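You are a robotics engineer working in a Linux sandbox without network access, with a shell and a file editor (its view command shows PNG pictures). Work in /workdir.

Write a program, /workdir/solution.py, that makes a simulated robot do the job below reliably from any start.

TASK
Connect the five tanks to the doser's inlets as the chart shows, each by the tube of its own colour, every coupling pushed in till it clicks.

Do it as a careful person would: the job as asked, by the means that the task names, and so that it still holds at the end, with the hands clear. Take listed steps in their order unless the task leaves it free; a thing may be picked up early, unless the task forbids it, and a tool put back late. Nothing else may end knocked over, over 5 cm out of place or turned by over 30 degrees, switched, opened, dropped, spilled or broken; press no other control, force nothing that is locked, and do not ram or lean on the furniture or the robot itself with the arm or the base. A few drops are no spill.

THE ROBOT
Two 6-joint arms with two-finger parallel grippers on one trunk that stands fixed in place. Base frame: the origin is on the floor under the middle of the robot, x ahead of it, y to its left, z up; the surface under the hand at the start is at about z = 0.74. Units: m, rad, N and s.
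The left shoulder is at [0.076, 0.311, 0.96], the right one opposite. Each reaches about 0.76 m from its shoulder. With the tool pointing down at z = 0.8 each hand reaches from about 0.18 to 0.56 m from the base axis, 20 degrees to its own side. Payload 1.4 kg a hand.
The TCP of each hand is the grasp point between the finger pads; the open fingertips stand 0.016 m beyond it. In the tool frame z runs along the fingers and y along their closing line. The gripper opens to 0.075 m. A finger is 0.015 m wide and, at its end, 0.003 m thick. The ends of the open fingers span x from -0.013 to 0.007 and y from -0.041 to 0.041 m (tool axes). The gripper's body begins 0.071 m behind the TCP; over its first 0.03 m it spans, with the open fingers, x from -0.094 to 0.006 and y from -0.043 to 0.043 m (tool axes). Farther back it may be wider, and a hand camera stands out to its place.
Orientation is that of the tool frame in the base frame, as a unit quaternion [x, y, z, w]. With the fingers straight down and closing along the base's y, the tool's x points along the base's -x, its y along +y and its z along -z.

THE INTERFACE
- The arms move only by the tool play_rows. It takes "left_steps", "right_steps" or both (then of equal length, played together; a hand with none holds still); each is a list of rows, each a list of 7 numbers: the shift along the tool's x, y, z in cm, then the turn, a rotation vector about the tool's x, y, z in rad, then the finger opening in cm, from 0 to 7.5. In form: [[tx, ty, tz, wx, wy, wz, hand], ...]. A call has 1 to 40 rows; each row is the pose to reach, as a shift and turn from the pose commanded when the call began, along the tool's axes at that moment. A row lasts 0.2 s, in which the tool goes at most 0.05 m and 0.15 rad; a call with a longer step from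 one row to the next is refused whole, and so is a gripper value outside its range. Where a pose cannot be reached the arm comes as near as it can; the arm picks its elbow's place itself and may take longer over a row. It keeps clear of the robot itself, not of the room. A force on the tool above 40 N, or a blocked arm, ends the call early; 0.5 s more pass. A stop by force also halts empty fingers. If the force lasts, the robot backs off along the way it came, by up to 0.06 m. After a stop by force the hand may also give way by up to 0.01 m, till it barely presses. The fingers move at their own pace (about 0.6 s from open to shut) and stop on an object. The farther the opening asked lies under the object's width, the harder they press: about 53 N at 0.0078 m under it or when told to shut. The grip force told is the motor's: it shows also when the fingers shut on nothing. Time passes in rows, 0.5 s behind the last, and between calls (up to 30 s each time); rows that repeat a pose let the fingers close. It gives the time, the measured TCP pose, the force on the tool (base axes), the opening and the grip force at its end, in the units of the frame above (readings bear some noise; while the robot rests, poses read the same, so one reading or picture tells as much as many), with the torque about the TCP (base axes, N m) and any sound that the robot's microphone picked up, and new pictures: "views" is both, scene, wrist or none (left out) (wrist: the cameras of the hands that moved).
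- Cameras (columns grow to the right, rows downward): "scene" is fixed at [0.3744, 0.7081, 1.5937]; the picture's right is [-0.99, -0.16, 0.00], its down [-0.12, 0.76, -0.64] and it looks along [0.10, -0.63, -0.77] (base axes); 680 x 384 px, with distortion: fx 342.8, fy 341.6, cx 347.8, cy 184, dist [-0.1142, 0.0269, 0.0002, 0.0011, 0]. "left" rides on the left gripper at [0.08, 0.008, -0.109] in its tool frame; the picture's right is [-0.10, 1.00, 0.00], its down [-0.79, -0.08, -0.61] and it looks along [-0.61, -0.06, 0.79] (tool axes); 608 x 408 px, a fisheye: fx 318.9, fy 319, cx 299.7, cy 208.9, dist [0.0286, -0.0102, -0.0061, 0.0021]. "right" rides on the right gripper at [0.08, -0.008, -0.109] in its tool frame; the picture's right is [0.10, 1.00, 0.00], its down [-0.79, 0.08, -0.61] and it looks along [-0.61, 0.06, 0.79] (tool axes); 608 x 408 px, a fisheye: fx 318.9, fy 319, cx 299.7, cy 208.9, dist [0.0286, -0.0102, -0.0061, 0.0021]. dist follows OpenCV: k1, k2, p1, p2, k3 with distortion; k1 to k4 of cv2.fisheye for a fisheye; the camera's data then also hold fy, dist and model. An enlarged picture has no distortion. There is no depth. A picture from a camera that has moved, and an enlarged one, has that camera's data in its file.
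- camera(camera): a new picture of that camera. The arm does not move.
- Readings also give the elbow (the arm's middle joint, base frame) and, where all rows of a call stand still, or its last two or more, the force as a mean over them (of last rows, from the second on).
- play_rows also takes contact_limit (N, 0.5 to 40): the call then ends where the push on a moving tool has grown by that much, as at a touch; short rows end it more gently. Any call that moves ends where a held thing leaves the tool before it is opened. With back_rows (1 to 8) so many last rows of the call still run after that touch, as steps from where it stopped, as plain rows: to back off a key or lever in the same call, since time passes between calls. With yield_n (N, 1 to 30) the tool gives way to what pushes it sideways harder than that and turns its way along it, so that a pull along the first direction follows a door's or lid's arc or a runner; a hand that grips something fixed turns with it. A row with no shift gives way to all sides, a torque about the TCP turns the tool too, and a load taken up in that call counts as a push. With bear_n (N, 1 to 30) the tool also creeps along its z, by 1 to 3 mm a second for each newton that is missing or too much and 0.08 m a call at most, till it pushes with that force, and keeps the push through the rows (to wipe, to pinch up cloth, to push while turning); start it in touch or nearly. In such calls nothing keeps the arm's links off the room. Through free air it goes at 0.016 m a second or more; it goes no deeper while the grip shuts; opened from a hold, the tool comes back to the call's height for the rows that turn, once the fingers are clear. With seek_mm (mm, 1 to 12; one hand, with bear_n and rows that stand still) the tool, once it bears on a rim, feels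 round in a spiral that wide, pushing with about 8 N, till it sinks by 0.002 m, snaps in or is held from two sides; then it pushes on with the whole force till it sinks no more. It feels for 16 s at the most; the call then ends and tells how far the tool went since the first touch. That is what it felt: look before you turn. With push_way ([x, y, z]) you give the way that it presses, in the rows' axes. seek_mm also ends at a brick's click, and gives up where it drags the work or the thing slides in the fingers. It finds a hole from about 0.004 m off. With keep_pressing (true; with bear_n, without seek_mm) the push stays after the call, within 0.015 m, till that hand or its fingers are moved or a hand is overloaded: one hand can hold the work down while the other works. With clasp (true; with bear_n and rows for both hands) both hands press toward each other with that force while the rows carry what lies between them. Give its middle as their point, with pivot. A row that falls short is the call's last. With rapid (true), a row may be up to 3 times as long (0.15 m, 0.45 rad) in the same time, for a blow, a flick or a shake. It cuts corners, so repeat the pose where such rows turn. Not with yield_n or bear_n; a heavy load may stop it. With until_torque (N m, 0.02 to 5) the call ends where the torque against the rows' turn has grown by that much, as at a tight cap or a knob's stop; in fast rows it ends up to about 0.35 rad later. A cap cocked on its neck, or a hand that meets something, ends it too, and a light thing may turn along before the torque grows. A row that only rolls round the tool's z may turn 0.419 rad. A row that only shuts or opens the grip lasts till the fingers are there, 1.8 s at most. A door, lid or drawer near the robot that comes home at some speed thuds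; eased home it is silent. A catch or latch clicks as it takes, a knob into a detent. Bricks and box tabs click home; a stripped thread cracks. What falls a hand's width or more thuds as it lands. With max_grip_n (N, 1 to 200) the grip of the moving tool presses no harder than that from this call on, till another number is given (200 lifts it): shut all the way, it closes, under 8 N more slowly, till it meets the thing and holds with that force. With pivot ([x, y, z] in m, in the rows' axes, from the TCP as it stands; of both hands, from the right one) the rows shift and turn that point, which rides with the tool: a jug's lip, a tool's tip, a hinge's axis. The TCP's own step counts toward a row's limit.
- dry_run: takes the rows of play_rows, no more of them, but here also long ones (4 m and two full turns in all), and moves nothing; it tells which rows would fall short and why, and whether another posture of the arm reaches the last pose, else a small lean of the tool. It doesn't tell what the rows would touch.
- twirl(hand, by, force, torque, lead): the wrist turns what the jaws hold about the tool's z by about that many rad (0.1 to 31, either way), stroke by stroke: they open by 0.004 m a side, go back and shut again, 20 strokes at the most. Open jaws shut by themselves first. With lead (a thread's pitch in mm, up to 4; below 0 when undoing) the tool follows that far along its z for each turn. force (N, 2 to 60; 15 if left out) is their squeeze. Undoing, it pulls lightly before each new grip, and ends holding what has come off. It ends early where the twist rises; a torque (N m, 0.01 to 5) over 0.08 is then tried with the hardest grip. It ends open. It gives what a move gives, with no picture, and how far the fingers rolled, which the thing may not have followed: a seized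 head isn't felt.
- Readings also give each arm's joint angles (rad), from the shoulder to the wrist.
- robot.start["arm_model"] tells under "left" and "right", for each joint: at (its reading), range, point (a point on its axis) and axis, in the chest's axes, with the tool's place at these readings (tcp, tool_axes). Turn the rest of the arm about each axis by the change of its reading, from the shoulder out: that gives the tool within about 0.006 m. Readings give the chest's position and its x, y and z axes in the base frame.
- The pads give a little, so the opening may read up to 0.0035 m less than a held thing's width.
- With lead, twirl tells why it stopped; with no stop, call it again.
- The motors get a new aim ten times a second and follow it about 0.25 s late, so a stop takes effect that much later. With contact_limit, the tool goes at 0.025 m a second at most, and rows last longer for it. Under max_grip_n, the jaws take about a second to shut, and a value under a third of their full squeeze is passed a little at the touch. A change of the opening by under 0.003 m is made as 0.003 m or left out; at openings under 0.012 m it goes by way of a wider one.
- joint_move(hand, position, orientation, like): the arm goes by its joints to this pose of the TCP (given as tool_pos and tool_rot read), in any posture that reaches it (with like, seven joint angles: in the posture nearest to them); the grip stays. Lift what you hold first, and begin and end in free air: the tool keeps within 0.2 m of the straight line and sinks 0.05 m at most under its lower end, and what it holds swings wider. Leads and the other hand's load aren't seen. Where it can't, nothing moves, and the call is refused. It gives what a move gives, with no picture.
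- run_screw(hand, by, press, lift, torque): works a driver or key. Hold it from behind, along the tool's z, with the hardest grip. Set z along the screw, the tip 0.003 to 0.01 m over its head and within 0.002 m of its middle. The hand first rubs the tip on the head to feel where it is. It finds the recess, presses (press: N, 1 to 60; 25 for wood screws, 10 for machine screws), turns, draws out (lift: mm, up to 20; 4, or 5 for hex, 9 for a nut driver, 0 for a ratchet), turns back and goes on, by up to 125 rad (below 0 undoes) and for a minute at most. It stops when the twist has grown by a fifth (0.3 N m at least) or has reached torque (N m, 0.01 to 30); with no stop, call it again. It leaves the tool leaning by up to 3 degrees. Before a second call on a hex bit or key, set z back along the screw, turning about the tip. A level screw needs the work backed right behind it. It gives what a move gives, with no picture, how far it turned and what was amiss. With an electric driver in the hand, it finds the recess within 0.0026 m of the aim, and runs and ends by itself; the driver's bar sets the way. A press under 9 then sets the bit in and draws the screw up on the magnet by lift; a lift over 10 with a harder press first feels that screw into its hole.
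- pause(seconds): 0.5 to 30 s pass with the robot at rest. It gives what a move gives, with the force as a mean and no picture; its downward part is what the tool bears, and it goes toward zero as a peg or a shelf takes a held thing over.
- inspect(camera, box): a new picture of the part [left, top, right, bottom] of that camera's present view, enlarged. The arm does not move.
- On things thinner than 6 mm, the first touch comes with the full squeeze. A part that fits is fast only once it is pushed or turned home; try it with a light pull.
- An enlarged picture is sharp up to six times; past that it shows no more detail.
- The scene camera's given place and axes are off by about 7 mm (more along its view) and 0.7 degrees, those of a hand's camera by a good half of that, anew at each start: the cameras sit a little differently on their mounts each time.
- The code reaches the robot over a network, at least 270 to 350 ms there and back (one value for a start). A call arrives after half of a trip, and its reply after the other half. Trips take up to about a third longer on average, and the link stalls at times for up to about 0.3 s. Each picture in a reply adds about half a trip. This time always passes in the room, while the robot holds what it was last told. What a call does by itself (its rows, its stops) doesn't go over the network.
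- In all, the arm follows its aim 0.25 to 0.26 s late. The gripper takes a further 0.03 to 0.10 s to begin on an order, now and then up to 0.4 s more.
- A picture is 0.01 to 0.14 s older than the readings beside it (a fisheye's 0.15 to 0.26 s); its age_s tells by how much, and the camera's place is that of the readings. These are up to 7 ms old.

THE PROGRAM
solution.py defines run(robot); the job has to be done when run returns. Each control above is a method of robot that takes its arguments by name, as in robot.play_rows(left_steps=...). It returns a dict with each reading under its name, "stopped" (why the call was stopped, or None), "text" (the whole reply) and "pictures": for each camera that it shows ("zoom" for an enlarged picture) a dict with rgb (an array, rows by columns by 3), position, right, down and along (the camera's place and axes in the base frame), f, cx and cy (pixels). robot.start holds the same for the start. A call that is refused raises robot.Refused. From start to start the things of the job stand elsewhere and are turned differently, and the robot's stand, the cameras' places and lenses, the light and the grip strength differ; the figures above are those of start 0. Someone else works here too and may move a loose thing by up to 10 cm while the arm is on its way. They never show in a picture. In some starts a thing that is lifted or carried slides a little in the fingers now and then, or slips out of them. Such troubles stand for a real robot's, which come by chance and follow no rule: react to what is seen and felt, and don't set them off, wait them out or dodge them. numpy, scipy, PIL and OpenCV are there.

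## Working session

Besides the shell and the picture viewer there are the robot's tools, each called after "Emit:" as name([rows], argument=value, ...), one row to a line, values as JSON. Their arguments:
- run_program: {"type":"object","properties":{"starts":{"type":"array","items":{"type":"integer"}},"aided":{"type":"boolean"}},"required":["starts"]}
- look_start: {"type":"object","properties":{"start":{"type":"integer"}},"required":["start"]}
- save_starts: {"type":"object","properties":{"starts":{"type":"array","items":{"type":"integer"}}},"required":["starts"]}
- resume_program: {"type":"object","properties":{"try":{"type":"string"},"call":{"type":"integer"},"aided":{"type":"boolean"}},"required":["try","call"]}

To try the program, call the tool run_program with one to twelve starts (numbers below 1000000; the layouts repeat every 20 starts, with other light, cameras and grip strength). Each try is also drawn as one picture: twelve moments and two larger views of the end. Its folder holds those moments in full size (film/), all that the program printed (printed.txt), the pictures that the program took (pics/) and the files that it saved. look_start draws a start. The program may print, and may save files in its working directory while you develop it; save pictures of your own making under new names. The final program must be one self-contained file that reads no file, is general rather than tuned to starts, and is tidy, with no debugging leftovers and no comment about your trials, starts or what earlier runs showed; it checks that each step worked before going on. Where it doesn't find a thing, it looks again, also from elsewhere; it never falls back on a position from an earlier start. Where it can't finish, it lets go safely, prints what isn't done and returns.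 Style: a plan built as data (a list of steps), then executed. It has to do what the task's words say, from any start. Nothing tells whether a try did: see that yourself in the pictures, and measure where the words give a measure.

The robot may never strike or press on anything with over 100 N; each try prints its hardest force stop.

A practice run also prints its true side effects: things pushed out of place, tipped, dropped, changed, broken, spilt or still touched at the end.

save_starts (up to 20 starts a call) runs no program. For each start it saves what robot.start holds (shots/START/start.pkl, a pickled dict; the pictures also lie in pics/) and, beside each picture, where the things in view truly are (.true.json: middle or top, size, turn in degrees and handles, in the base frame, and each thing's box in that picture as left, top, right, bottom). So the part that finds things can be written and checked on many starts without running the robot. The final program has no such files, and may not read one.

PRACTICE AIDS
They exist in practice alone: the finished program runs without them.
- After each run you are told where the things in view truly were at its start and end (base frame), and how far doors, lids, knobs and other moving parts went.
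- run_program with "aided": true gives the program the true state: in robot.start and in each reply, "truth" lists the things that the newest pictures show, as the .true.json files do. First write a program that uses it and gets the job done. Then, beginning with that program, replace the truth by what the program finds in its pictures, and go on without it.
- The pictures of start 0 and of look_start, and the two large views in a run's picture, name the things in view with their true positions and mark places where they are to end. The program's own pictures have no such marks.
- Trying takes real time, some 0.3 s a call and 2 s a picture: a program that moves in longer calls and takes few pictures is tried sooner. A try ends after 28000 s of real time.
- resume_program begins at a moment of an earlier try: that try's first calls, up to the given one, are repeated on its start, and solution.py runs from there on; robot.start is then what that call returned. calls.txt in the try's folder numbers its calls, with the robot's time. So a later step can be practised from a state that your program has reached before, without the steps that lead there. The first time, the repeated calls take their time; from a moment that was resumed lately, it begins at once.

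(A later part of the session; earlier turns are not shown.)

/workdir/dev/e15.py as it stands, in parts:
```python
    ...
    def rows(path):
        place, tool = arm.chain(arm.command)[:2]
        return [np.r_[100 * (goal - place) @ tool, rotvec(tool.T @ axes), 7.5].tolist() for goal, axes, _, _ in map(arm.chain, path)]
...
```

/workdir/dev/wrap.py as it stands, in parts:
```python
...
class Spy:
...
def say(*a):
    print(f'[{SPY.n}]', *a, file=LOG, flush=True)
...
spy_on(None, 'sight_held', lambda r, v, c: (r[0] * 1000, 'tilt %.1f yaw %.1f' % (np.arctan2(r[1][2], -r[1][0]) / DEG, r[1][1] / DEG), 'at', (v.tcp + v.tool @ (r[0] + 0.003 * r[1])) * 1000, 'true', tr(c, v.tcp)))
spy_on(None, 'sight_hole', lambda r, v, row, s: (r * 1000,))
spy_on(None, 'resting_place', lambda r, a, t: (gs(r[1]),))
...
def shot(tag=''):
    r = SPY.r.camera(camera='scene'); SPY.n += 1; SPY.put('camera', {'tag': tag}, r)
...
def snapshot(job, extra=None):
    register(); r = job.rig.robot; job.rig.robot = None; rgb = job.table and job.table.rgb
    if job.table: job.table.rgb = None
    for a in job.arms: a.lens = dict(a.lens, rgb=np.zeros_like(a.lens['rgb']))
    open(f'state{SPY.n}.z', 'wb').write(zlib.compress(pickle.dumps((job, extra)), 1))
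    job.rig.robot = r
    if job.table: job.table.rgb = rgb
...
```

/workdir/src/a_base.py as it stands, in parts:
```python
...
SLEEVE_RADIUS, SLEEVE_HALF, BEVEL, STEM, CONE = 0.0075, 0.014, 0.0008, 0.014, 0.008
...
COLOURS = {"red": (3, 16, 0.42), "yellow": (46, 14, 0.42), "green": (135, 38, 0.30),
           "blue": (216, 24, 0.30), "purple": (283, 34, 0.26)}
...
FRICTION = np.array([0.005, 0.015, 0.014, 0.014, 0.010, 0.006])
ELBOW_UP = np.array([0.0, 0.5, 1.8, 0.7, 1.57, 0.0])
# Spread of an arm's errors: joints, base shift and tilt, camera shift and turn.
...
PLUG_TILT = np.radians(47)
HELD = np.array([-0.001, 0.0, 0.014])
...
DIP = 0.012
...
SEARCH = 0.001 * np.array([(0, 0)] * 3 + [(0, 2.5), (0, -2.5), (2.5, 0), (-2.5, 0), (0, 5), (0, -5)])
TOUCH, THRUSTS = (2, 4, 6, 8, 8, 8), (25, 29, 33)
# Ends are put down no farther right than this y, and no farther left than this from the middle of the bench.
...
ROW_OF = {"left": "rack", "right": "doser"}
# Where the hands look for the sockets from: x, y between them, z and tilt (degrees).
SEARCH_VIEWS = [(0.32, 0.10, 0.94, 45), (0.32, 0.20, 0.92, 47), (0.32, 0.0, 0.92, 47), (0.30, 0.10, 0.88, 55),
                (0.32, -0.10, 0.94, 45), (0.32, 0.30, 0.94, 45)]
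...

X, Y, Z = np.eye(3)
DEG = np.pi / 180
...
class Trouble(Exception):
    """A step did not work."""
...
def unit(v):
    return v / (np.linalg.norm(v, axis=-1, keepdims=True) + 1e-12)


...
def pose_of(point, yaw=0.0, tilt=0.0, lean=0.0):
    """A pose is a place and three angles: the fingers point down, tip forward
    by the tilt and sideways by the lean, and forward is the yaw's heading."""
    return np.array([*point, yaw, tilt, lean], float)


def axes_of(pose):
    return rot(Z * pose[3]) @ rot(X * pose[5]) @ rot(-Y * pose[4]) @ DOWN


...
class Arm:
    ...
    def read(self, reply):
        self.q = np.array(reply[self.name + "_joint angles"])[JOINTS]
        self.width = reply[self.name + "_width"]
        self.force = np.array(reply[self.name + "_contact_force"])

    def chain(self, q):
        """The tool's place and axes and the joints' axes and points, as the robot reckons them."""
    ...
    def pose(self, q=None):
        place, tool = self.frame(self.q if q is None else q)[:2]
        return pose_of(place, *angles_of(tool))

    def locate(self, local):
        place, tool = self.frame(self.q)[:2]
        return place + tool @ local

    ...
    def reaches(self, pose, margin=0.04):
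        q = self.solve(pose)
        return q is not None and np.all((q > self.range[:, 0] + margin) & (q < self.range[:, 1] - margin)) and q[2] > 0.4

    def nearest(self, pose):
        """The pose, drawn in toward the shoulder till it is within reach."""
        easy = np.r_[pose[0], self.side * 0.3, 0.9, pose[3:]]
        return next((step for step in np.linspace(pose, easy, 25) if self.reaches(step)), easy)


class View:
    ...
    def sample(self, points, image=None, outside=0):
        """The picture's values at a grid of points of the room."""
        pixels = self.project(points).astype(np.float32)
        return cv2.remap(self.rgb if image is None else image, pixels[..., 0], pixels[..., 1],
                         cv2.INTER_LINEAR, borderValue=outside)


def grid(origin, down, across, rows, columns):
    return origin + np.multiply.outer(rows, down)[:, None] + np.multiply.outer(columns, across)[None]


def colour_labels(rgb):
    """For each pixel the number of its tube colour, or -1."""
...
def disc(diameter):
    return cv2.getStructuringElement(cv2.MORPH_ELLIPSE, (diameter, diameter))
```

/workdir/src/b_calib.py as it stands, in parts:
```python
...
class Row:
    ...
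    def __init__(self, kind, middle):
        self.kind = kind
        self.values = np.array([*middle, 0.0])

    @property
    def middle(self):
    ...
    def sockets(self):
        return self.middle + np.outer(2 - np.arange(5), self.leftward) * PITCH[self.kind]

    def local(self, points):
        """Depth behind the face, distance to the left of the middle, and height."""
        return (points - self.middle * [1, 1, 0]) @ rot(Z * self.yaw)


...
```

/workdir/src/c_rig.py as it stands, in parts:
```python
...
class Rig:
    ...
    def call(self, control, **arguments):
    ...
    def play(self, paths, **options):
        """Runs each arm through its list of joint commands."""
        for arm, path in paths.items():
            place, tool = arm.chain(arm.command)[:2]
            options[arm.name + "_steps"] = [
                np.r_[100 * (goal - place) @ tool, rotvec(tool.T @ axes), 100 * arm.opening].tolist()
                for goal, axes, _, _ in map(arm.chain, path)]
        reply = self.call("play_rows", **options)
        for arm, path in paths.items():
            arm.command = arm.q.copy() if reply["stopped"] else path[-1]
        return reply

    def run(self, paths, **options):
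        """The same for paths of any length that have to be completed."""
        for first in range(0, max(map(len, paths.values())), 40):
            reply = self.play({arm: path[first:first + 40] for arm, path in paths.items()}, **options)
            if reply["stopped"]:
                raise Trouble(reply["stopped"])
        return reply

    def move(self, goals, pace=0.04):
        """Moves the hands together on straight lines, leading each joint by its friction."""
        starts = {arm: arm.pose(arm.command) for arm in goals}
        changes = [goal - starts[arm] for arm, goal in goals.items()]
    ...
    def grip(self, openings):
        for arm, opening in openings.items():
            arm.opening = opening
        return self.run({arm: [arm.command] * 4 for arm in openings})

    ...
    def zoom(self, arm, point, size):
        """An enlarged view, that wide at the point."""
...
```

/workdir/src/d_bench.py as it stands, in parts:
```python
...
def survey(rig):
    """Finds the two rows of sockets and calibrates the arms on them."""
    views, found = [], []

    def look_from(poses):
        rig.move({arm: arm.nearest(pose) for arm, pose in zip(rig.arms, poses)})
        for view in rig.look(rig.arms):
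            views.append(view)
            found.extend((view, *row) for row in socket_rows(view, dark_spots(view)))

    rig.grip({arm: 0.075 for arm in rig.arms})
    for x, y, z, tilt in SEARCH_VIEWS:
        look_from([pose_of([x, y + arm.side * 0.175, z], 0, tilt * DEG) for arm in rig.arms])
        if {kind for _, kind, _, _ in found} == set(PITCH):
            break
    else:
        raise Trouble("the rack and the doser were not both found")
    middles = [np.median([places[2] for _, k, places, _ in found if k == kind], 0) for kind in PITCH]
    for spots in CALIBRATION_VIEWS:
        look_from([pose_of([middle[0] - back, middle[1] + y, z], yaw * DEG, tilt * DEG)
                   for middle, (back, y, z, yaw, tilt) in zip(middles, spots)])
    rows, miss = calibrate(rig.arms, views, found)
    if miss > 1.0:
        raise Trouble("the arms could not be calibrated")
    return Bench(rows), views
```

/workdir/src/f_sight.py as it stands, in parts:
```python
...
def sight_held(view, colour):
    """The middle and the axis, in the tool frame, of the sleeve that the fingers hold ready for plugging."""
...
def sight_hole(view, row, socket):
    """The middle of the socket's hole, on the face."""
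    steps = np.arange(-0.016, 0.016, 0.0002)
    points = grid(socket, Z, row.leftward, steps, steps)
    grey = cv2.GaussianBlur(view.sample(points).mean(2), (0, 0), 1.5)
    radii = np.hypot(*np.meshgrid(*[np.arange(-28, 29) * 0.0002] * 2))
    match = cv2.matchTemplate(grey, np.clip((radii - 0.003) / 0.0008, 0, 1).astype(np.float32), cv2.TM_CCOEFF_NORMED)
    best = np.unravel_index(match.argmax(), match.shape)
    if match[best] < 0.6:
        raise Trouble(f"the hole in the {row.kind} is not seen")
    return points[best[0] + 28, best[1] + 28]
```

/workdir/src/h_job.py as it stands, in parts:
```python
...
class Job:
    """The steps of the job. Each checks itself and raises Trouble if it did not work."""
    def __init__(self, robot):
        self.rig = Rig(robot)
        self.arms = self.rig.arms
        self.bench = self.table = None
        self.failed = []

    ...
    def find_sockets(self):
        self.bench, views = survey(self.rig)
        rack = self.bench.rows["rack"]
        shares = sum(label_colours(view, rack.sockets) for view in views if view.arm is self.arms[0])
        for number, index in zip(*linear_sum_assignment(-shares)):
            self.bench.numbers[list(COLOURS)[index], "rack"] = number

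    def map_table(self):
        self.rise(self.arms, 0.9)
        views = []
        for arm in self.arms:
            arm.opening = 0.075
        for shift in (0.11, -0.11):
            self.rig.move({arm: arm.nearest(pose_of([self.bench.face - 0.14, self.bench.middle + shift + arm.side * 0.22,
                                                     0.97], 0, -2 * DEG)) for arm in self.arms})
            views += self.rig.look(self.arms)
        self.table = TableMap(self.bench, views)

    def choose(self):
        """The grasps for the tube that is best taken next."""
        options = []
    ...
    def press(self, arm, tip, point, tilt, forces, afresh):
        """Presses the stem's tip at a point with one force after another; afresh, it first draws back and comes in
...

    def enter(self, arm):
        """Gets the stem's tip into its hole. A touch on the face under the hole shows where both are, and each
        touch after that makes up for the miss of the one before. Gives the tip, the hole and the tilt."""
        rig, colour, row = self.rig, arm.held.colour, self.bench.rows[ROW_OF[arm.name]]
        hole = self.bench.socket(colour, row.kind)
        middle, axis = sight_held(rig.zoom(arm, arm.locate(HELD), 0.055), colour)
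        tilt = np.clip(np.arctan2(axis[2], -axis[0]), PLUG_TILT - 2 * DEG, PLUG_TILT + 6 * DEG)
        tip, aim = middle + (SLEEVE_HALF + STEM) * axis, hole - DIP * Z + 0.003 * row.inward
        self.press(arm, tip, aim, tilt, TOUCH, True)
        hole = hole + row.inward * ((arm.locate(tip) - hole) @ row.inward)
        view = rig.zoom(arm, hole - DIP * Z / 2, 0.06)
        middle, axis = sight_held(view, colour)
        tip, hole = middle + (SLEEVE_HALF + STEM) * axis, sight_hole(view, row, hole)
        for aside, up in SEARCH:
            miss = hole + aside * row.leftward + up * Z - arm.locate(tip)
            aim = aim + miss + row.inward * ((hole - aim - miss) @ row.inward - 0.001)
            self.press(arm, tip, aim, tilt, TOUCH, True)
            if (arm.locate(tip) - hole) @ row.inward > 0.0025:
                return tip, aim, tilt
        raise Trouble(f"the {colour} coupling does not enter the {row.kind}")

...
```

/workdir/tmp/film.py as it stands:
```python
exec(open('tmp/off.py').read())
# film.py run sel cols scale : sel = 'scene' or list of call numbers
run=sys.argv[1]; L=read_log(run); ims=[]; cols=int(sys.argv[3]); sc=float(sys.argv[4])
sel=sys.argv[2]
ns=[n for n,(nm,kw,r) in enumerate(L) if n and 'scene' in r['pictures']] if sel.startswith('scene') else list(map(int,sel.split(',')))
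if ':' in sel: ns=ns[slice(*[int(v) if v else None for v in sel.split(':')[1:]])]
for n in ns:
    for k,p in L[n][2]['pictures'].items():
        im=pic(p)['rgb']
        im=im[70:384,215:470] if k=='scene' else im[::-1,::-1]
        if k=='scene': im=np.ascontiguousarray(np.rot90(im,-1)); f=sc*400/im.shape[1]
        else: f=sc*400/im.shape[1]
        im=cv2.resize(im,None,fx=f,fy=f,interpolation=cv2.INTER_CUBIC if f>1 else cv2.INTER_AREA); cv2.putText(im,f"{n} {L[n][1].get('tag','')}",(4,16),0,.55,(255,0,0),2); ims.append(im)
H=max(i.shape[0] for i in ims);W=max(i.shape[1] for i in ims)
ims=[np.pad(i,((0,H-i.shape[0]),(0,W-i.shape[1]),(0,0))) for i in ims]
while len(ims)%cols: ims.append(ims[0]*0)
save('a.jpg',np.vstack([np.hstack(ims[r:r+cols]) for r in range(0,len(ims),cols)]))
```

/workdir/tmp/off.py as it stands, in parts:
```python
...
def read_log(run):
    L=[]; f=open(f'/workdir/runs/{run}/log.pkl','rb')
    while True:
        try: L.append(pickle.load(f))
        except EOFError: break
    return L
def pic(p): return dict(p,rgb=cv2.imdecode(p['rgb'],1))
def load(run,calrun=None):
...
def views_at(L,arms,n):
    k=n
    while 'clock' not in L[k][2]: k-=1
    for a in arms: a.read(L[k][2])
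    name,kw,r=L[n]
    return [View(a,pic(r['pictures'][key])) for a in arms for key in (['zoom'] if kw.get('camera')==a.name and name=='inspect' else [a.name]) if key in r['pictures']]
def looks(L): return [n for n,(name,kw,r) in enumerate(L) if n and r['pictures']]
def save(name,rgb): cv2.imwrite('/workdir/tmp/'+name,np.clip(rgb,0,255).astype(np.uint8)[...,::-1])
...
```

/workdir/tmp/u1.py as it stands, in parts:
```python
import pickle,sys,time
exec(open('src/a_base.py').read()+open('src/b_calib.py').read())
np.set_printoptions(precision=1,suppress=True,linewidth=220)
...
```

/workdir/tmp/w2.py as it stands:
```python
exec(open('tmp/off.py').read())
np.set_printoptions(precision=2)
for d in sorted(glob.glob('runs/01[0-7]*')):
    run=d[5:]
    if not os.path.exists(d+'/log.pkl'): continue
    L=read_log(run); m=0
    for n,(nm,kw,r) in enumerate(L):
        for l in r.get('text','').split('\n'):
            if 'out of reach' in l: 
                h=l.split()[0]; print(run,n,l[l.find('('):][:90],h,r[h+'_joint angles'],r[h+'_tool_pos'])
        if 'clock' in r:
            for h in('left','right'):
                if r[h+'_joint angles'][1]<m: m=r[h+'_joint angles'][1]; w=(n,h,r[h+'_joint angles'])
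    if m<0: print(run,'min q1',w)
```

```bash
cd /workdir && sed -i 's/L=read_log(run); m=0/L=read_log(run); m=0\n    if len(L[0])!=3: continue/' tmp/w2.py && python tmp/w2.py | cut -c1-220
```

```text
013_start10 4 (row 3: the arm would meet the robot's body; short by 0.004 m and 0.0 rad) left [-0.155, -0.552, 0.0, 2.922, -0.035, 1.463, -0.101] [0.2975, 0.3234, 0.8537]
013_start10 4 (row 3: the arm would meet the robot's body; short by 0.006 m and 0.017 rad) right [1.031, 0.199, 0.0, 2.255, 0.204, 2.239, 0.86] [0.3072, -0.0362, 0.855]
013_start10 16 (row 2: joint 4 at its end (1 is at the shoulder); short by 0.013 m and 0.017 rad) right [0.785, 0.609, 0.0, 1.009, 1.522, 1.559, 0.78] [0.3106, -0.0023, 0.9851]
013_start10 18 (row 5: joint 4 at its end (1 is at the shoulder); short by 0.01 m and 0.017 rad) right [0.449, 0.244, 0.0, 1.463, 1.522, 1.6, 0.452] [0.301, -0.1683, 1.0057]
013_start10 min q1 (20, 'left', [0.155, -0.565, 0.0, 2.421, 0.244, 1.703, 0.063])
013_start11 4 (row 4: the arm would meet the robot's body; short by 0.006 m and 0.017 rad) left [-0.48, -0.361, 0.0, 2.817, -0.054, 1.234, -0.346] [0.3066, 0.3823, 0.8532]
013_start11 4 (row 4: the arm would meet the robot's body; short by 0.007 m and 0.017 rad) right [1.082, 0.346, 0.0, 2.054, 0.293, 2.255, 0.918] [0.3127, 0.0106, 0.8541]
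013_start11 14 (row 13: joint 4 at its end (1 is at the shoulder); short by 0.004 m and 0.017 rad) right [0.812, 0.668, 0.0, 0.941, 1.48, 1.583, 0.911] [0.3227, 0.0247, 0.9766]
013_start11 min q1 (11, 'left', [0.159, -0.375, 0.0, 2.492, 0.475, 1.311, -0.379])
013_start12 6 (row 6: the arm would meet the robot's body; short by 0.01 m and 0.017 rad) left [0.618, -0.288, 0.0, 2.77, -0.051, 2.004, 0.454] [0.3056, 0.1894, 0.8537]
013_start12 6 (row 6: the arm would meet the robot's body; short by 0.013 m and 0.017 rad) right [0.611, -0.271, 0.0, 2.761, -0.061, 2.005, 0.456] [0.3095, -0.1896, 0.8534]
013_start12 min q1 (22, 'left', [0.538, -0.387, 0.0, 2.267, 0.271, 1.983, 0.318])
013_start14 min q1 (2, 'left', [0.112, -0.356, 0.0, 2.274, 0.698, 1.627, 0.096])
013_start15 min q1 (2, 'left', [0.105, -0.349, 0.0, 2.269, 0.702, 1.618, 0.093])
013_start16 min q1 (2, 'left', [0.112, -0.353, 0.0, 2.271, 0.703, 1.625, 0.099])
014_start10 min q1 (10, 'right', [0.305, -0.592, 0.0, 2.651, 0.262, 1.478, -0.089])
014_start5 min q1 (2, 'left', [0.141, -0.586, 0.0, 2.55, 0.391, 1.672, 0.108])
015_start5 min q1 (2, 'left', [0.141, -0.586, 0.0, 2.55, 0.391, 1.672, 0.108])
017_start10 183 (row 5: the arm would meet the robot's body; short by 0.006 m and 0.017 rad) left [-0.66, -0.808, 0.0, 2.499, 0.663, 1.836, 0.281] [0.213, 0.4587, 0.9752]
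017_start10 185 (row 1: the arm would meet the robot's body; short by 0.02 m and 0.017 rad) left [-0.66, -0.808, 0.0, 2.499, 0.663, 1.836, 0.281] [0.2129, 0.4588, 0.9751]
017_start10 186 (row 1: the arm would meet the robot's body; short by 0.014 m and 0.017 rad) left [-0.66, -0.808, 0.0, 2.499, 0.663, 1.836, 0.281] [0.2129, 0.4588, 0.9751]
017_start10 190 (row 27: joint 4 at its end (1 is at the shoulder); short by 0.002 m and 0.087 rad) right [1.227, 0.08, 0.0, 1.497, 1.52, 2.194, 1.562] [0.218, -0.0419, 1.0471]
017_start10 min q1 (188, 'left', [-0.661, -0.81, 0.0, 2.499, 0.663, 1.834, 0.281])
017_start5 min q1 (2, 'left', [0.141, -0.586, 0.0, 2.55, 0.391, 1.672, 0.108])
```

```bash
cd /workdir && cat > tmp/w3.py <<'E'
exec(open('tmp/off.py').read())
L=read_log('013_start12')
for n in looks(L)[-8:]: print(n,L[n][0],{k:v for k,v in L[n][1].items() if 'steps' not in k},{k:pic(p)['rgb'].shape for k,p in L[n][2]['pictures'].items()})
E
python tmp/w3.py; cat dev/e11.py
```

```text
17 play_rows {'views': 'wrist'} {'right': (408, 608, 3), 'left': (408, 608, 3)}
19 play_rows {'views': 'wrist'} {'right': (408, 608, 3), 'left': (408, 608, 3)}
21 play_rows {'views': 'wrist'} {'right': (408, 608, 3), 'left': (408, 608, 3)}
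23 play_rows {'views': 'wrist'} {'right': (408, 608, 3), 'left': (408, 608, 3)}
24 inspect {'camera': 'left', 'box': [76, 36, 352, 312]} {'zoom': (608, 608, 3)}
25 inspect {'camera': 'right', 'box': [234, 33, 513, 312]} {'zoom': (608, 608, 3)}
27 play_rows {'views': 'wrist'} {'right': (408, 608, 3)}
28 inspect {'camera': 'right', 'box': [111, 0, 452, 341]} {'zoom': (608, 608, 3)}
def run(robot):
    global SPY
    SPY = Spy(robot); rig = Rig(SPY); t=time.time()
    bench, views = survey(rig)
    say([r.values*[1000,1000,1000,57.3] for r in bench.rows.values()], time.time()-t)
    for a in rig.arms: say(a.error*np.r_[[57.3]*6,[1000]*3,57.3,57.3,[1000]*3,[57.3]*3])
    keep('cal', ([a.error for a in rig.arms],{k:r.values for k,r in bench.rows.items()},[a.balance for a in rig.arms],[a.hidden for a in rig.arms]))
    for shift in (0.11,-0.11):
        rig.move({a: pose_of([bench.face-0.14, bench.middle+shift+a.side*0.22, 0.99],0,-0.03) for a in rig.arms}); rig.look(rig.arms)
    for tilt in (60,):
        rig.move({a: pose_of([bench.face-0.07, bench.middle+a.side*0.165, 1.02],0,tilt*DEG) for a in rig.arms}); rig.look(rig.arms)
    for a in rig.arms: rig.zoom(a, np.array([0.8,bench.middle,1.0]),0.5)
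    r=rig.arms[1]
    rig.move({r: pose_of([bench.face-0.09, bench.rows['doser'].middle[1], 0.86],0,47*DEG)}); rig.look([r]); rig.zoom(r,bench.rows['doser'].middle,0.26)
```

```bash
cd /workdir && python tmp/film.py 013_start12 23,24,25,27,28 3 1.3
```

```text
(no output)
```

View /workdir/tmp/a.jpg

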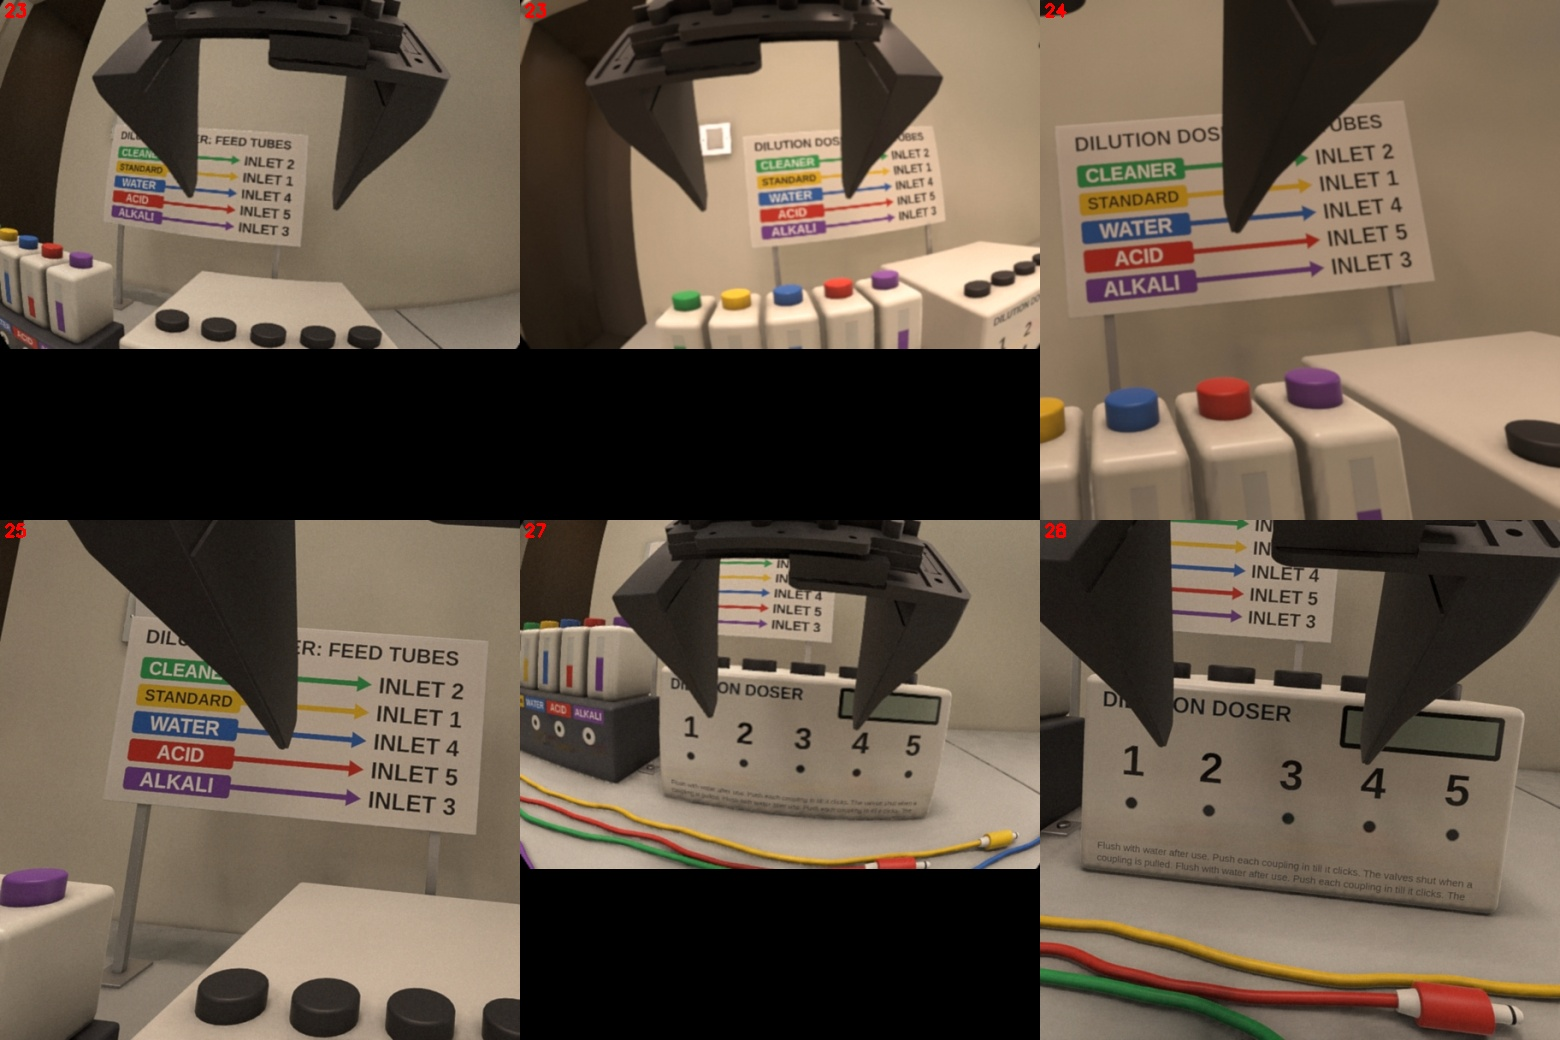

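```bash
cd /workdir && cat > src/d_chart.py <<'E'


# --------------------------------------------------------------- the chart

def characters(rgb):
    """The black characters in an upright picture: each one's box, and its shape at a standard size."""
    grey = cv2.GaussianBlur(rgb.max(2), (0, 0), 0.8)
    ink = 1 - grey / (cv2.morphologyEx(grey, cv2.MORPH_CLOSE, disc(25)) + 1)
    count, labels, boxes, _ = cv2.connectedComponentsWithStats((ink > 0.3).astype(np.uint8))
    steps, found = np.linspace(-2.2, 2.2, 20), []
    for k in range(1, count):
        if 14 < boxes[k, 3] < 70:
            own = ink * cv2.dilate((labels == k).astype(np.uint8), disc(3))
            m = cv2.moments(own)
            at = np.meshgrid(*[m[key] / m["m00"] + steps * np.sqrt(m["mu02"] / m["m00"]) for key in ("m01", "m10")])
            shape = map_coordinates(cv2.GaussianBlur(own, (0, 0), 0.04 * boxes[k, 3]), at, order=1).ravel()
            found.append((boxes[k, :4], unit(shape - shape.mean())))
    return found


def inlet_digits(row, views):
    """The shape of the digit over each of the doser's sockets."""
    digits = []
    for socket in row.sockets:
        points = grid(socket + 0.045 * Z, -Z, -row.leftward, np.arange(80) / 2000, np.arange(-35, 35) / 2000)
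        clear = [view for view in views if view.sample(points, view.arm.hidden, 1).max() < 0.5]
        clear.sort(key=lambda view: np.linalg.norm(socket - view.eye) / (unit(socket - view.eye) @ row.inward))
        shapes = [min(found, key=lambda one: np.hypot(*(one[0][:2] + one[0][2:] / 2 - 40)))[1]
                  for view in clear[:3] if (found := characters(view.sample(points)))]
        if not shapes:
            raise Trouble("the numbers of the doser's inlets are not seen")
        digits.append(unit(np.mean(shapes, 0)))
    return np.array(digits)


def chart_lines(view, middle):
    """For each colour the shape of the last character in the line of text that its arrow points at."""
    rgb = view.sample(grid(middle, -Z, -Y, np.arange(-300, 300) / 2000, np.arange(-600, 600) / 2000))
    labels, lines, last = colour_labels(rgb), [], {}
    for box, shape in sorted(characters(rgb), key=lambda one: one[0][0]):
        line = next((line for line in lines if np.abs(box - line[-1][0])[[1, 3]].max() < 0.3 * box[3]
                     and box[0] - line[-1][0][[0, 2]].sum() < box[3]), None)
        if line:
            line.append((box, shape))
        else:
            lines.append([(box, shape)])
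    for line in lines:
        left, top, _, high = line[0][0]
        arrow = np.bincount(labels[top:top + high, max(left - 2 * high, 0):left].ravel() + 1, minlength=6)[1:]
        if len(line) > 2 and arrow.max() > 0.1 * high ** 2:
            last[list(COLOURS)[arrow.argmax()]] = line[-1][1]
    return last
E
cat > tmp/w4.py <<'E'
exec(open('tmp/off.py').read())
np.set_printoptions(precision=2)
for run in ('013_start10','013_start12','013_start14','013_start15','013_start16'):
    L,arms,bench=load(run); ls=looks(L)
    views=[v for n in ls[:-7] for v in views_at(L,arms,n)]
    D=inlet_digits(bench.rows['doser'],views); print(run,(D@D.T)[np.triu_indices(5,1)].max())
    for n in ls[-5:-2]:
        for v in views_at(L,arms,n):
            t=time.time(); mid=np.array([bench.face+0.33,bench.middle,1.0]); last=chart_lines(v,mid)
            print(n,v.arm.name,{c:((D@s).argmax()+1,*np.sort(D@s)[:-3:-1].round(2).tolist()) for c,s in last.items()}.__repr__().replace('np.int64',''),round(time.time()-t,1))
    save('a.jpg',v.sample(grid(mid, -Z, -Y, np.arange(-300, 300) / 2000, np.arange(-600, 600) / 2000)))
E
python tmp/w4.py
```

```text
013_start10 0.8186504
21 left {'yellow': ((4), 0.3199999928474426, 0.2199999988079071), 'blue': ((4), 0.9399999976158142, 0.7900000214576721), 'red': ((5), 0.8700000047683716, 0.6899999976158142), 'purple': ((3), 0.9399999976158142, 0.800000011920929)} 0.4
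21 right {'blue': ((4), 0.9300000071525574, 0.6899999976158142), 'red': ((5), 0.9599999785423279, 0.7200000286102295), 'purple': ((3), 0.9800000190734863, 0.8100000023841858), 'yellow': ((1), 0.9800000190734863, 0.7200000286102295), 'green': ((2), 0.9800000190734863, 0.7900000214576721)} 0.3
22 left {'yellow': ((5), 0.5299999713897705, 0.44999998807907104), 'blue': ((4), 0.9900000095367432, 0.6899999976158142), 'red': ((5), 0.9900000095367432, 0.7400000095367432), 'purple': ((3), 1.0, 0.8100000023841858)} 0.3
23 right {'yellow': ((1), 1.0, 0.7300000190734863), 'blue': ((4), 0.9900000095367432, 0.6600000262260437), 'red': ((5), 0.9900000095367432, 0.75), 'purple': ((3), 1.0, 0.8199999928474426), 'green': ((2), 0.9900000095367432, 0.800000011920929)} 0.3
013_start12 0.828757
23 left {} 0.2
23 right {'blue': ((4), 0.9800000190734863, 0.75), 'green': ((2), 0.9800000190734863, 0.800000011920929), 'yellow': ((1), 0.9200000166893005, 0.699999988079071), 'red': ((5), 0.9599999785423279, 0.7599999904632568), 'purple': ((3), 0.9800000190734863, 0.800000011920929)} 0.3
24 left {'yellow': ((1), 0.9900000095367432, 0.7099999785423279), 'blue': ((4), 0.9900000095367432, 0.699999988079071), 'green': ((2), 1.0, 0.8100000023841858), 'red': ((5), 0.9900000095367432, 0.7300000190734863), 'purple': ((3), 0.9900000095367432, 0.8100000023841858)} 0.3
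25 right {'yellow': ((1), 0.9900000095367432, 0.7300000190734863), 'blue': ((4), 0.9900000095367432, 0.6700000166893005), 'red': ((5), 1.0, 0.7400000095367432), 'green': ((2), 1.0, 0.8100000023841858), 'purple': ((3), 1.0, 0.8100000023841858)} 0.3
013_start14 0.8173758
21 left {'yellow': ((1), 0.9700000286102295, 0.75), 'blue': ((4), 0.9599999785423279, 0.7300000190734863), 'red': ((5), 0.9700000286102295, 0.75), 'purple': ((3), 0.9599999785423279, 0.8399999737739563)} 0.3
21 right {'yellow': ((1), 0.9700000286102295, 0.75), 'green': ((2), 0.9800000190734863, 0.8199999928474426), 'blue': ((4), 0.9800000190734863, 0.6899999976158142), 'red': ((5), 0.9800000190734863, 0.7699999809265137), 'purple': ((3), 0.9700000286102295, 0.800000011920929)} 0.3
22 left {'yellow': ((1), 1.0, 0.7400000095367432), 'blue': ((4), 1.0, 0.6800000071525574), 'red': ((5), 1.0, 0.75), 'purple': ((3), 1.0, 0.8100000023841858)} 0.3
23 right {'yellow': ((1), 1.0, 0.7400000095367432), 'blue': ((4), 0.9900000095367432, 0.6600000262260437), 'red': ((5), 1.0, 0.7599999904632568), 'green': ((2), 1.0, 0.8100000023841858), 'purple': ((3), 1.0, 0.800000011920929)} 0.3Traceback (most recent call last):
  File "/workdir/tmp/w4.py", line 6, in <module>
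    D=inlet_digits(bench.rows['doser'],views); print(run,(D@D.T)[np.triu_indices(5,1)].max())
                   ^^^^^^^^^^
AttributeError: 'NoneType' object has no attribute 'rows'
```

```bash
cd /workdir && python - <<'E'
import re
def sub(f,a,b):
    s=open(f).read(); assert s.count(a)==1,(f,a,s.count(a)); open(f,'w').write(s.replace(a,b))
A,C,F,H='src/a_base.py','src/c_rig.py','src/f_sight.py','src/h_job.py'
sub(A,'''ELBOW_UP =''','''# Within these limits an arm neither folds onto its own shoulder nor stretches out straight.
ROOM = np.array([[-2.0, 2.0], [-0.7, 2.0], [0.4, 2.72], [-2.0, 2.0], [0.0, 3.1], [-2.1, 2.1]])
ELBOW_UP =''')
sub(A,'''        return q is not None and np.all((q > self.range[:, 0] + margin) & (q < self.range[:, 1] - margin)) and q[2] > 0.4
''','''        return q is not None and all(np.all((q > limits[:, 0] + margin) & (q < limits[:, 1] - margin))
                                     for limits in (self.range, ROOM))
''')
sub(A,"easy = np.r_[pose[0], self.side","easy = np.r_[max(pose[0], 0.34), self.side")
sub(A,"(0.32, 0.20, 0.92, 47), (0.32, 0.0, 0.92, 47), (0.30, 0.10, 0.88, 55),","(0.33, 0.20, 0.92, 47), (0.33, 0.0, 0.92, 47), (0.35, 0.10, 0.90, 52),")
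sub(A,"TOUCH, THRUSTS = (2, 4, 6, 8, 8, 8), (25, 29, 33)","TOUCH, THRUSTS = (2, 4, 6, 7, 7, 7), (24, 28, 32)")
sub(A,'''X, Y, Z = np.eye(3)''','''# Where the right hand looks at the chart from: how far before the face, y from the middle of the bench, and z.
CHART_VIEWS = [(0.07, -0.13, 1.02), (0.07, -0.17, 1.04), (0.07, -0.08, 1.0), (0.05, -0.24, 1.06), (0.08, -0.13, 0.96)]

X, Y, Z = np.eye(3)''')
sub(C,'''            arm.command = arm.q.copy() if reply["stopped"] else path[-1]
        return reply
''','''            arm.command = arm.q.copy() if reply["stopped"] else path[-1]
        if "out of reach" in reply["text"]:
            for arm in paths:
                self.reset(arm)
            raise Trouble("a pose was out of reach")
        return reply

    def reset(self, arm):
        """Makes the measured pose the commanded one."""
        place, tool = arm.chain(arm.q)[:2]
        arm.command = arm.q.copy()
        self.call("joint_move", hand=arm.name, position=place.tolist(), like=np.insert(arm.q, 2, 0).tolist(),
                  orientation=Rotation.from_matrix(tool).as_quat().tolist())
''')
sub('src/d_bench.py','''    rig.grip({arm: 0.075 for arm in rig.arms})
''','''    for arm in rig.arms:
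        rig.reset(arm)
    rig.grip({arm: 0.075 for arm in rig.arms})
''')
sub(F,'''    """The middle of the socket's hole, on the face."""''','''    """The middle of the socket's hole on the face, or None if it is not seen."""''')
sub(F,'''    if match[best] < 0.6:
        raise Trouble(f"the hole in the {row.kind} is not seen")
    return points[best[0] + 28, best[1] + 28]
''','''    return points[best[0] + 28, best[1] + 28] if match[best] > 0.6 else None
''')
s=open(H).read()
s=s[:s.index('    def enter(self, arm):')]+'''    def aim(self, arm):
        """Touches the face under the hole, where the camera sees over the sleeve. Gives the stem's tip in the tool
        frame, the hole at the depth at which the tip meets the face, and the tilt that holds the stem level."""
        rig, colour, row = self.rig, arm.held.colour, self.bench.rows[ROW_OF[arm.name]]
        socket = self.bench.socket(colour, row.kind)
        middle, axis = sight_held(rig.zoom(arm, arm.locate(HELD), 0.055), colour)
        tilt = np.clip(np.arctan2(axis[2], -axis[0]), PLUG_TILT - 2 * DEG, PLUG_TILT + 6 * DEG)
        tip, dip = middle + (SLEEVE_HALF + STEM) * axis, DIP
        for _ in range(6):
            self.press(arm, tip, socket + row.give * row.inward - dip * Z, tilt, TOUCH, True)
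            expected, row.give = row.give, (arm.locate(tip) - socket) @ row.inward
            if abs(row.give - expected) < 0.002:
                view = rig.zoom(arm, socket - dip * Z / 2, 0.06)
                middle, axis = sight_held(view, colour)
                hole = sight_hole(view, row, socket + row.give * row.inward)
                if hole is not None:
                    return middle + (SLEEVE_HALF + STEM) * axis, hole, tilt
                dip += 0.005
        raise Trouble(f"the {colour} hole in the {row.kind} is not found")

    def enter(self, arm, tip, hole, tilt):
        """Gets the stem's tip into the hole; each touch makes up for the miss of the one before. Gives the aim."""
        row = self.bench.rows[ROW_OF[arm.name]]
        aim = hole + 0.002 * row.inward
        for (aside, up), (next_aside, next_up) in itertools.pairwise(SEARCH):
            self.press(arm, tip, aim + aside * row.leftward + up * Z, tilt, TOUCH, True)
            deep, *off = row.local(arm.locate(tip)) - row.local(hole)
            if deep > 0.0035:
                return aim + aside * row.leftward + up * Z
            aim = aim + 0.7 * ((aside - off[0]) * row.leftward + (up - off[1]) * Z)
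        raise Trouble(f"the {arm.held.colour} coupling does not enter the {row.kind}")

    def plug(self, arm):
        colour, kind = arm.held.colour, ROW_OF[arm.name]
        tip, hole, tilt = self.aim(arm)
        home = self.enter(arm, tip, hole, tilt) + 0.011 * self.bench.rows[kind].inward
        pushes = ([TOUCH[-1], most, most, most, 0] for most in THRUSTS)
        if not any(self.press(arm, tip, home, tilt, forces, False) for forces in pushes):
            raise Trouble(f"the {colour} coupling did not click into the {kind}")
        self.bench.plugged.add((colour, kind))
        self.press(arm, tip, home, tilt, [TOUCH[-1], 20, 20, 0, 0], False)
        self.rig.grip({arm: 0.026})
        arm.held = None
        away = arm.pose()
        away[:3] -= 0.05 * axes_of(away)[:, 2] - 0.02 * Z
        self.rig.move({arm: away}, 0.015)

    def plan_tube(self):
        grasps = self.choose()
        return [(self.take, grasps), (self.lift,),
                *[(self.regrasp, arm) for arm, grasp in grasps.items() if not grasp.tilt],
                (self.present,), *[(self.plug, arm) for arm in grasps]]
'''
s=s.replace("for (aside, up), (next_aside, next_up) in itertools.pairwise(SEARCH):","for aside, up in SEARCH:")
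open(H,'w').write(s)
sub('src/b_calib.py','''        self.values = np.array([*middle, 0.0])
''','''        self.values = np.array([*middle, 0.0])
        self.give = 0.002  # how far behind the face a touching stem seems to be
''')
sub(H,'''            self.bench.numbers[list(COLOURS)[index], "rack"] = number
''','''            self.bench.numbers[list(COLOURS)[index], "rack"] = number
        self.digits = inlet_digits(self.bench.rows["doser"], views)

    def read_chart(self):
        arm, bench, numbers = self.arms[1], self.bench, {}
        middle = np.array([bench.face + 0.33, bench.middle, 1.0])
        for back, aside, height in CHART_VIEWS:
            self.rig.move({arm: arm.nearest(pose_of([bench.face - back, bench.middle + aside, height], 0, 60 * DEG))})
            for colour, shape in chart_lines(self.rig.zoom(arm, middle - 0.05 * Y, 0.5), middle).items():
                if (self.digits @ shape).max() > 0.9:
                    numbers[colour, "doser"] = (self.digits @ shape).argmax()
            if len(set(numbers.values())) == len(COLOURS):
                return bench.numbers.update(numbers)
        raise Trouble("the chart could not be read")
''')
sub(H,"self.bench = self.table = None","self.bench = self.digits = self.table = None")
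sub('dev/wrap.py',"lambda r, v, row, s: (r * 1000,)","lambda r, v, row, s: (r if r is None else r * 1000,)")
E
cat > dev/e12.py <<'E'
def run(robot):
    global SPY
    SPY = Spy(robot); job = Job(SPY)
    try:
        job.find_sockets(); job.read_chart(); say(job.bench.numbers)
        for k in range(5):
            job.map_table(); snapshot(job)
            for step,*args in job.plan_tube():
                say("==",step.__name__); step(*args); shot(step.__name__)
        job.map_table()
    except Trouble as e:
        say('END',e); print(e); shot('end')
E
./mk.sh dev/wrap.py dev/e12.py
```

```text
built
```

Emit:
run_program(starts=[10,5,12], aided=true)

```text
start 10: the program ran to its end; ended at 548 s after 277 calls; force stops 1, the hardest at 40 N; side effects: yellow feed b is still touched; picture: runs/019_start10/film.png
truly, at the start (base frame, m): green tube middle [0.349, 0.027, 0.743]; green coupling middle [0.343, 0.32, 0.747], turned 1.0 degrees; green coupling middle [0.356, -0.266, 0.747], turned 1.0 degrees; yellow tube middle [0.423, 0.031, 0.743]; yellow coupling middle [0.423, 0.324, 0.747], turned 0.0 degrees; yellow coupling middle [0.424, -0.262, 0.747], turned 0.0 degrees; blue tube middle [0.288, 0.096, 0.743]; blue coupling middle [0.274, 0.389, 0.747], turned 3.0 degrees; blue coupling middle [0.302, -0.197, 0.747], turned 3.0 degrees; red tube middle [0.39, 0.125, 0.743]; red coupling middle [0.364, 0.417, 0.747], turned 5.0 degrees; red coupling middle [0.414, -0.167, 0.747], turned 4.0 degrees; purple tube middle [0.313, 0.226, 0.743]; purple coupling middle [0.317, 0.519, 0.747], turned -1.0 degrees; purple coupling middle [0.311, -0.067, 0.747], turned -1.0 degrees; filter column middle [0.338, -0.679, 0.782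], turned -180.0 degrees
truly, at the end (base frame, m): green tube middle [0.326, 0.221, 0.769]; green coupling middle [0.444, 0.419, 0.79], turned -90.0 degrees; green coupling middle [0.443, 0.035, 0.79], turned 88.0 degrees; yellow tube middle [0.306, 0.263, 0.77]; yellow coupling middle [0.414, 0.408, 0.804], turned -155.0 degrees; yellow coupling middle [0.318, 0.02, 0.836], turned 29.0 degrees; blue tube middle [0.323, 0.127, 0.768]; blue coupling middle [0.444, 0.315, 0.79], turned -90.0 degrees; blue coupling middle [0.444, -0.065, 0.79], turned 89.0 degrees; red tube middle [0.388, 0.125, 0.743]; red coupling middle [0.375, 0.417, 0.748], turned -4.0 degrees; red coupling middle [0.411, -0.167, 0.748], turned 2.0 degrees; purple tube middle [0.315, 0.133, 0.772]; purple coupling middle [0.444, 0.211, 0.79], turned -90.0 degrees; purple coupling middle [0.444, -0.015, 0.79], turned 90.0 degrees
the yellow coupling is not where it was

start 5: the program ran to its end; ended at 302 s after 158 calls; force stops 0; side effects: red feed a is still touched; red feed b is still touched; picture: runs/019_start5/film.png
truly, at the start (base frame, m): green tube middle [0.351, 0.08, 0.743]; green coupling middle [0.337, 0.373, 0.747], turned 0.0 degrees; green coupling middle [0.366, -0.213, 0.747], turned 3.0 degrees; yellow tube middle [0.41, 0.154, 0.743]; yellow coupling middle [0.402, 0.447, 0.747], turned 2.0 degrees; yellow coupling middle [0.418, -0.139, 0.747], turned 2.0 degrees; blue tube middle [0.274, 0.134, 0.743]; blue coupling middle [0.278, 0.427, 0.747], turned -1.0 degrees; blue coupling middle [0.268, -0.159, 0.747], turned -1.0 degrees; red tube middle [0.365, 0.186, 0.743]; red coupling middle [0.348, 0.479, 0.747], turned 3.0 degrees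; red coupling middle [0.378, -0.107, 0.747], turned 3.0 degrees; purple tube middle [0.316, 0.164, 0.743]; purple coupling middle [0.314, 0.457, 0.747], turned 0.0 degrees; purple coupling middle [0.318, -0.129, 0.747], turned 0.0 degrees; filter column middle [0.338, -0.679, 0.782], turned -180.0 degrees
truly, at the end (base frame, m): green tube middle [0.349, 0.08, 0.743]; green coupling middle [0.337, 0.373, 0.748], turned 1.0 degrees; green coupling middle [0.366, -0.213, 0.748], turned 3.0 degrees; yellow tube middle [0.307, 0.224, 0.762]; yellow coupling middle [0.444, 0.367, 0.79], turned -90.0 degrees; yellow coupling middle [0.444, 0.085, 0.79], turned 91.0 degrees; blue tube middle [0.274, 0.134, 0.743]; blue coupling middle [0.278, 0.427, 0.748], turned -1.0 degrees; blue coupling middle [0.269, -0.159, 0.748], turned -1.0 degrees; red tube middle [0.295, 0.08, 0.761]; red coupling middle [0.43, 0.264, 0.785], turned -90.0 degrees; red coupling middle [0.397, -0.115, 0.788], turned 91.0 degrees; purple tube middle [0.316, 0.164, 0.743]; purple coupling middle [0.314, 0.457, 0.748], turned 0.0 degrees; purple coupling middle [0.318, -0.129, 0.748], turned 0.0 degrees
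the red coupling does not enter the rack

start 12: the program ran to its end; ended at 607 s after 320 calls; force stops 0; side effects: blue feed b is still touched; picture: runs/019_start12/film.png
truly, at the start (base frame, m): green tube middle [0.348, -0.04, 0.744]; green coupling middle [0.34, 0.25, 0.747], turned 1.0 degrees; green coupling middle [0.29, -0.32, 0.747], turned -22.0 degrees; yellow tube middle [0.399, -0.056, 0.743]; yellow coupling middle [0.403, 0.237, 0.747], turned -1.0 degrees; yellow coupling middle [0.395, -0.349, 0.747], turned -1.0 degrees; blue tube middle [0.329, -0.148, 0.744]; blue coupling middle [0.262, 0.138, 0.747], turned 10.0 degrees; blue coupling middle [0.39, -0.435, 0.747], turned 11.0 degrees; red tube middle [0.377, 0.054, 0.743]; red coupling middle [0.376, 0.347, 0.747], turned 0.0 degrees; red coupling middle [0.376, -0.239, 0.747], turned 0.0 degrees; purple tube middle [0.304, 0.053, 0.743]; purple coupling middle [0.287, 0.34, 0.747], turned 16.0 degrees; purple coupling middle [0.297, -0.234, 0.747], turned 10.0 degrees
truly, at the end (base frame, m): green tube middle [0.323, 0.076, 0.767]; green coupling middle [0.444, 0.268, 0.79], turned -88.0 degrees; green coupling middle [0.444, -0.115, 0.79], turned 89.0 degrees; yellow tube middle [0.314, 0.064, 0.76]; yellow coupling middle [0.444, 0.217, 0.79], turned -90.0 degrees; yellow coupling middle [0.444, -0.065, 0.79], turned 90.0 degrees; blue tube middle [0.296, 0.122, 0.774]; blue coupling middle [0.358, 0.386, 0.748], turned -45.0 degrees; blue coupling middle [0.334, -0.139, 0.838], turned 39.0 degrees; red tube middle [0.324, -0.076, 0.765]; red coupling middle [0.444, 0.113, 0.79], turned -90.0 degrees; red coupling middle [0.444, -0.265, 0.79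], turned 90.0 degrees; purple tube middle [0.305, 0.053, 0.743]; purple coupling middle [0.287, 0.341, 0.748], turned 16.0 degrees; purple coupling middle [0.296, -0.236, 0.748], turned 7.0 degrees
the blue tube has moved
```

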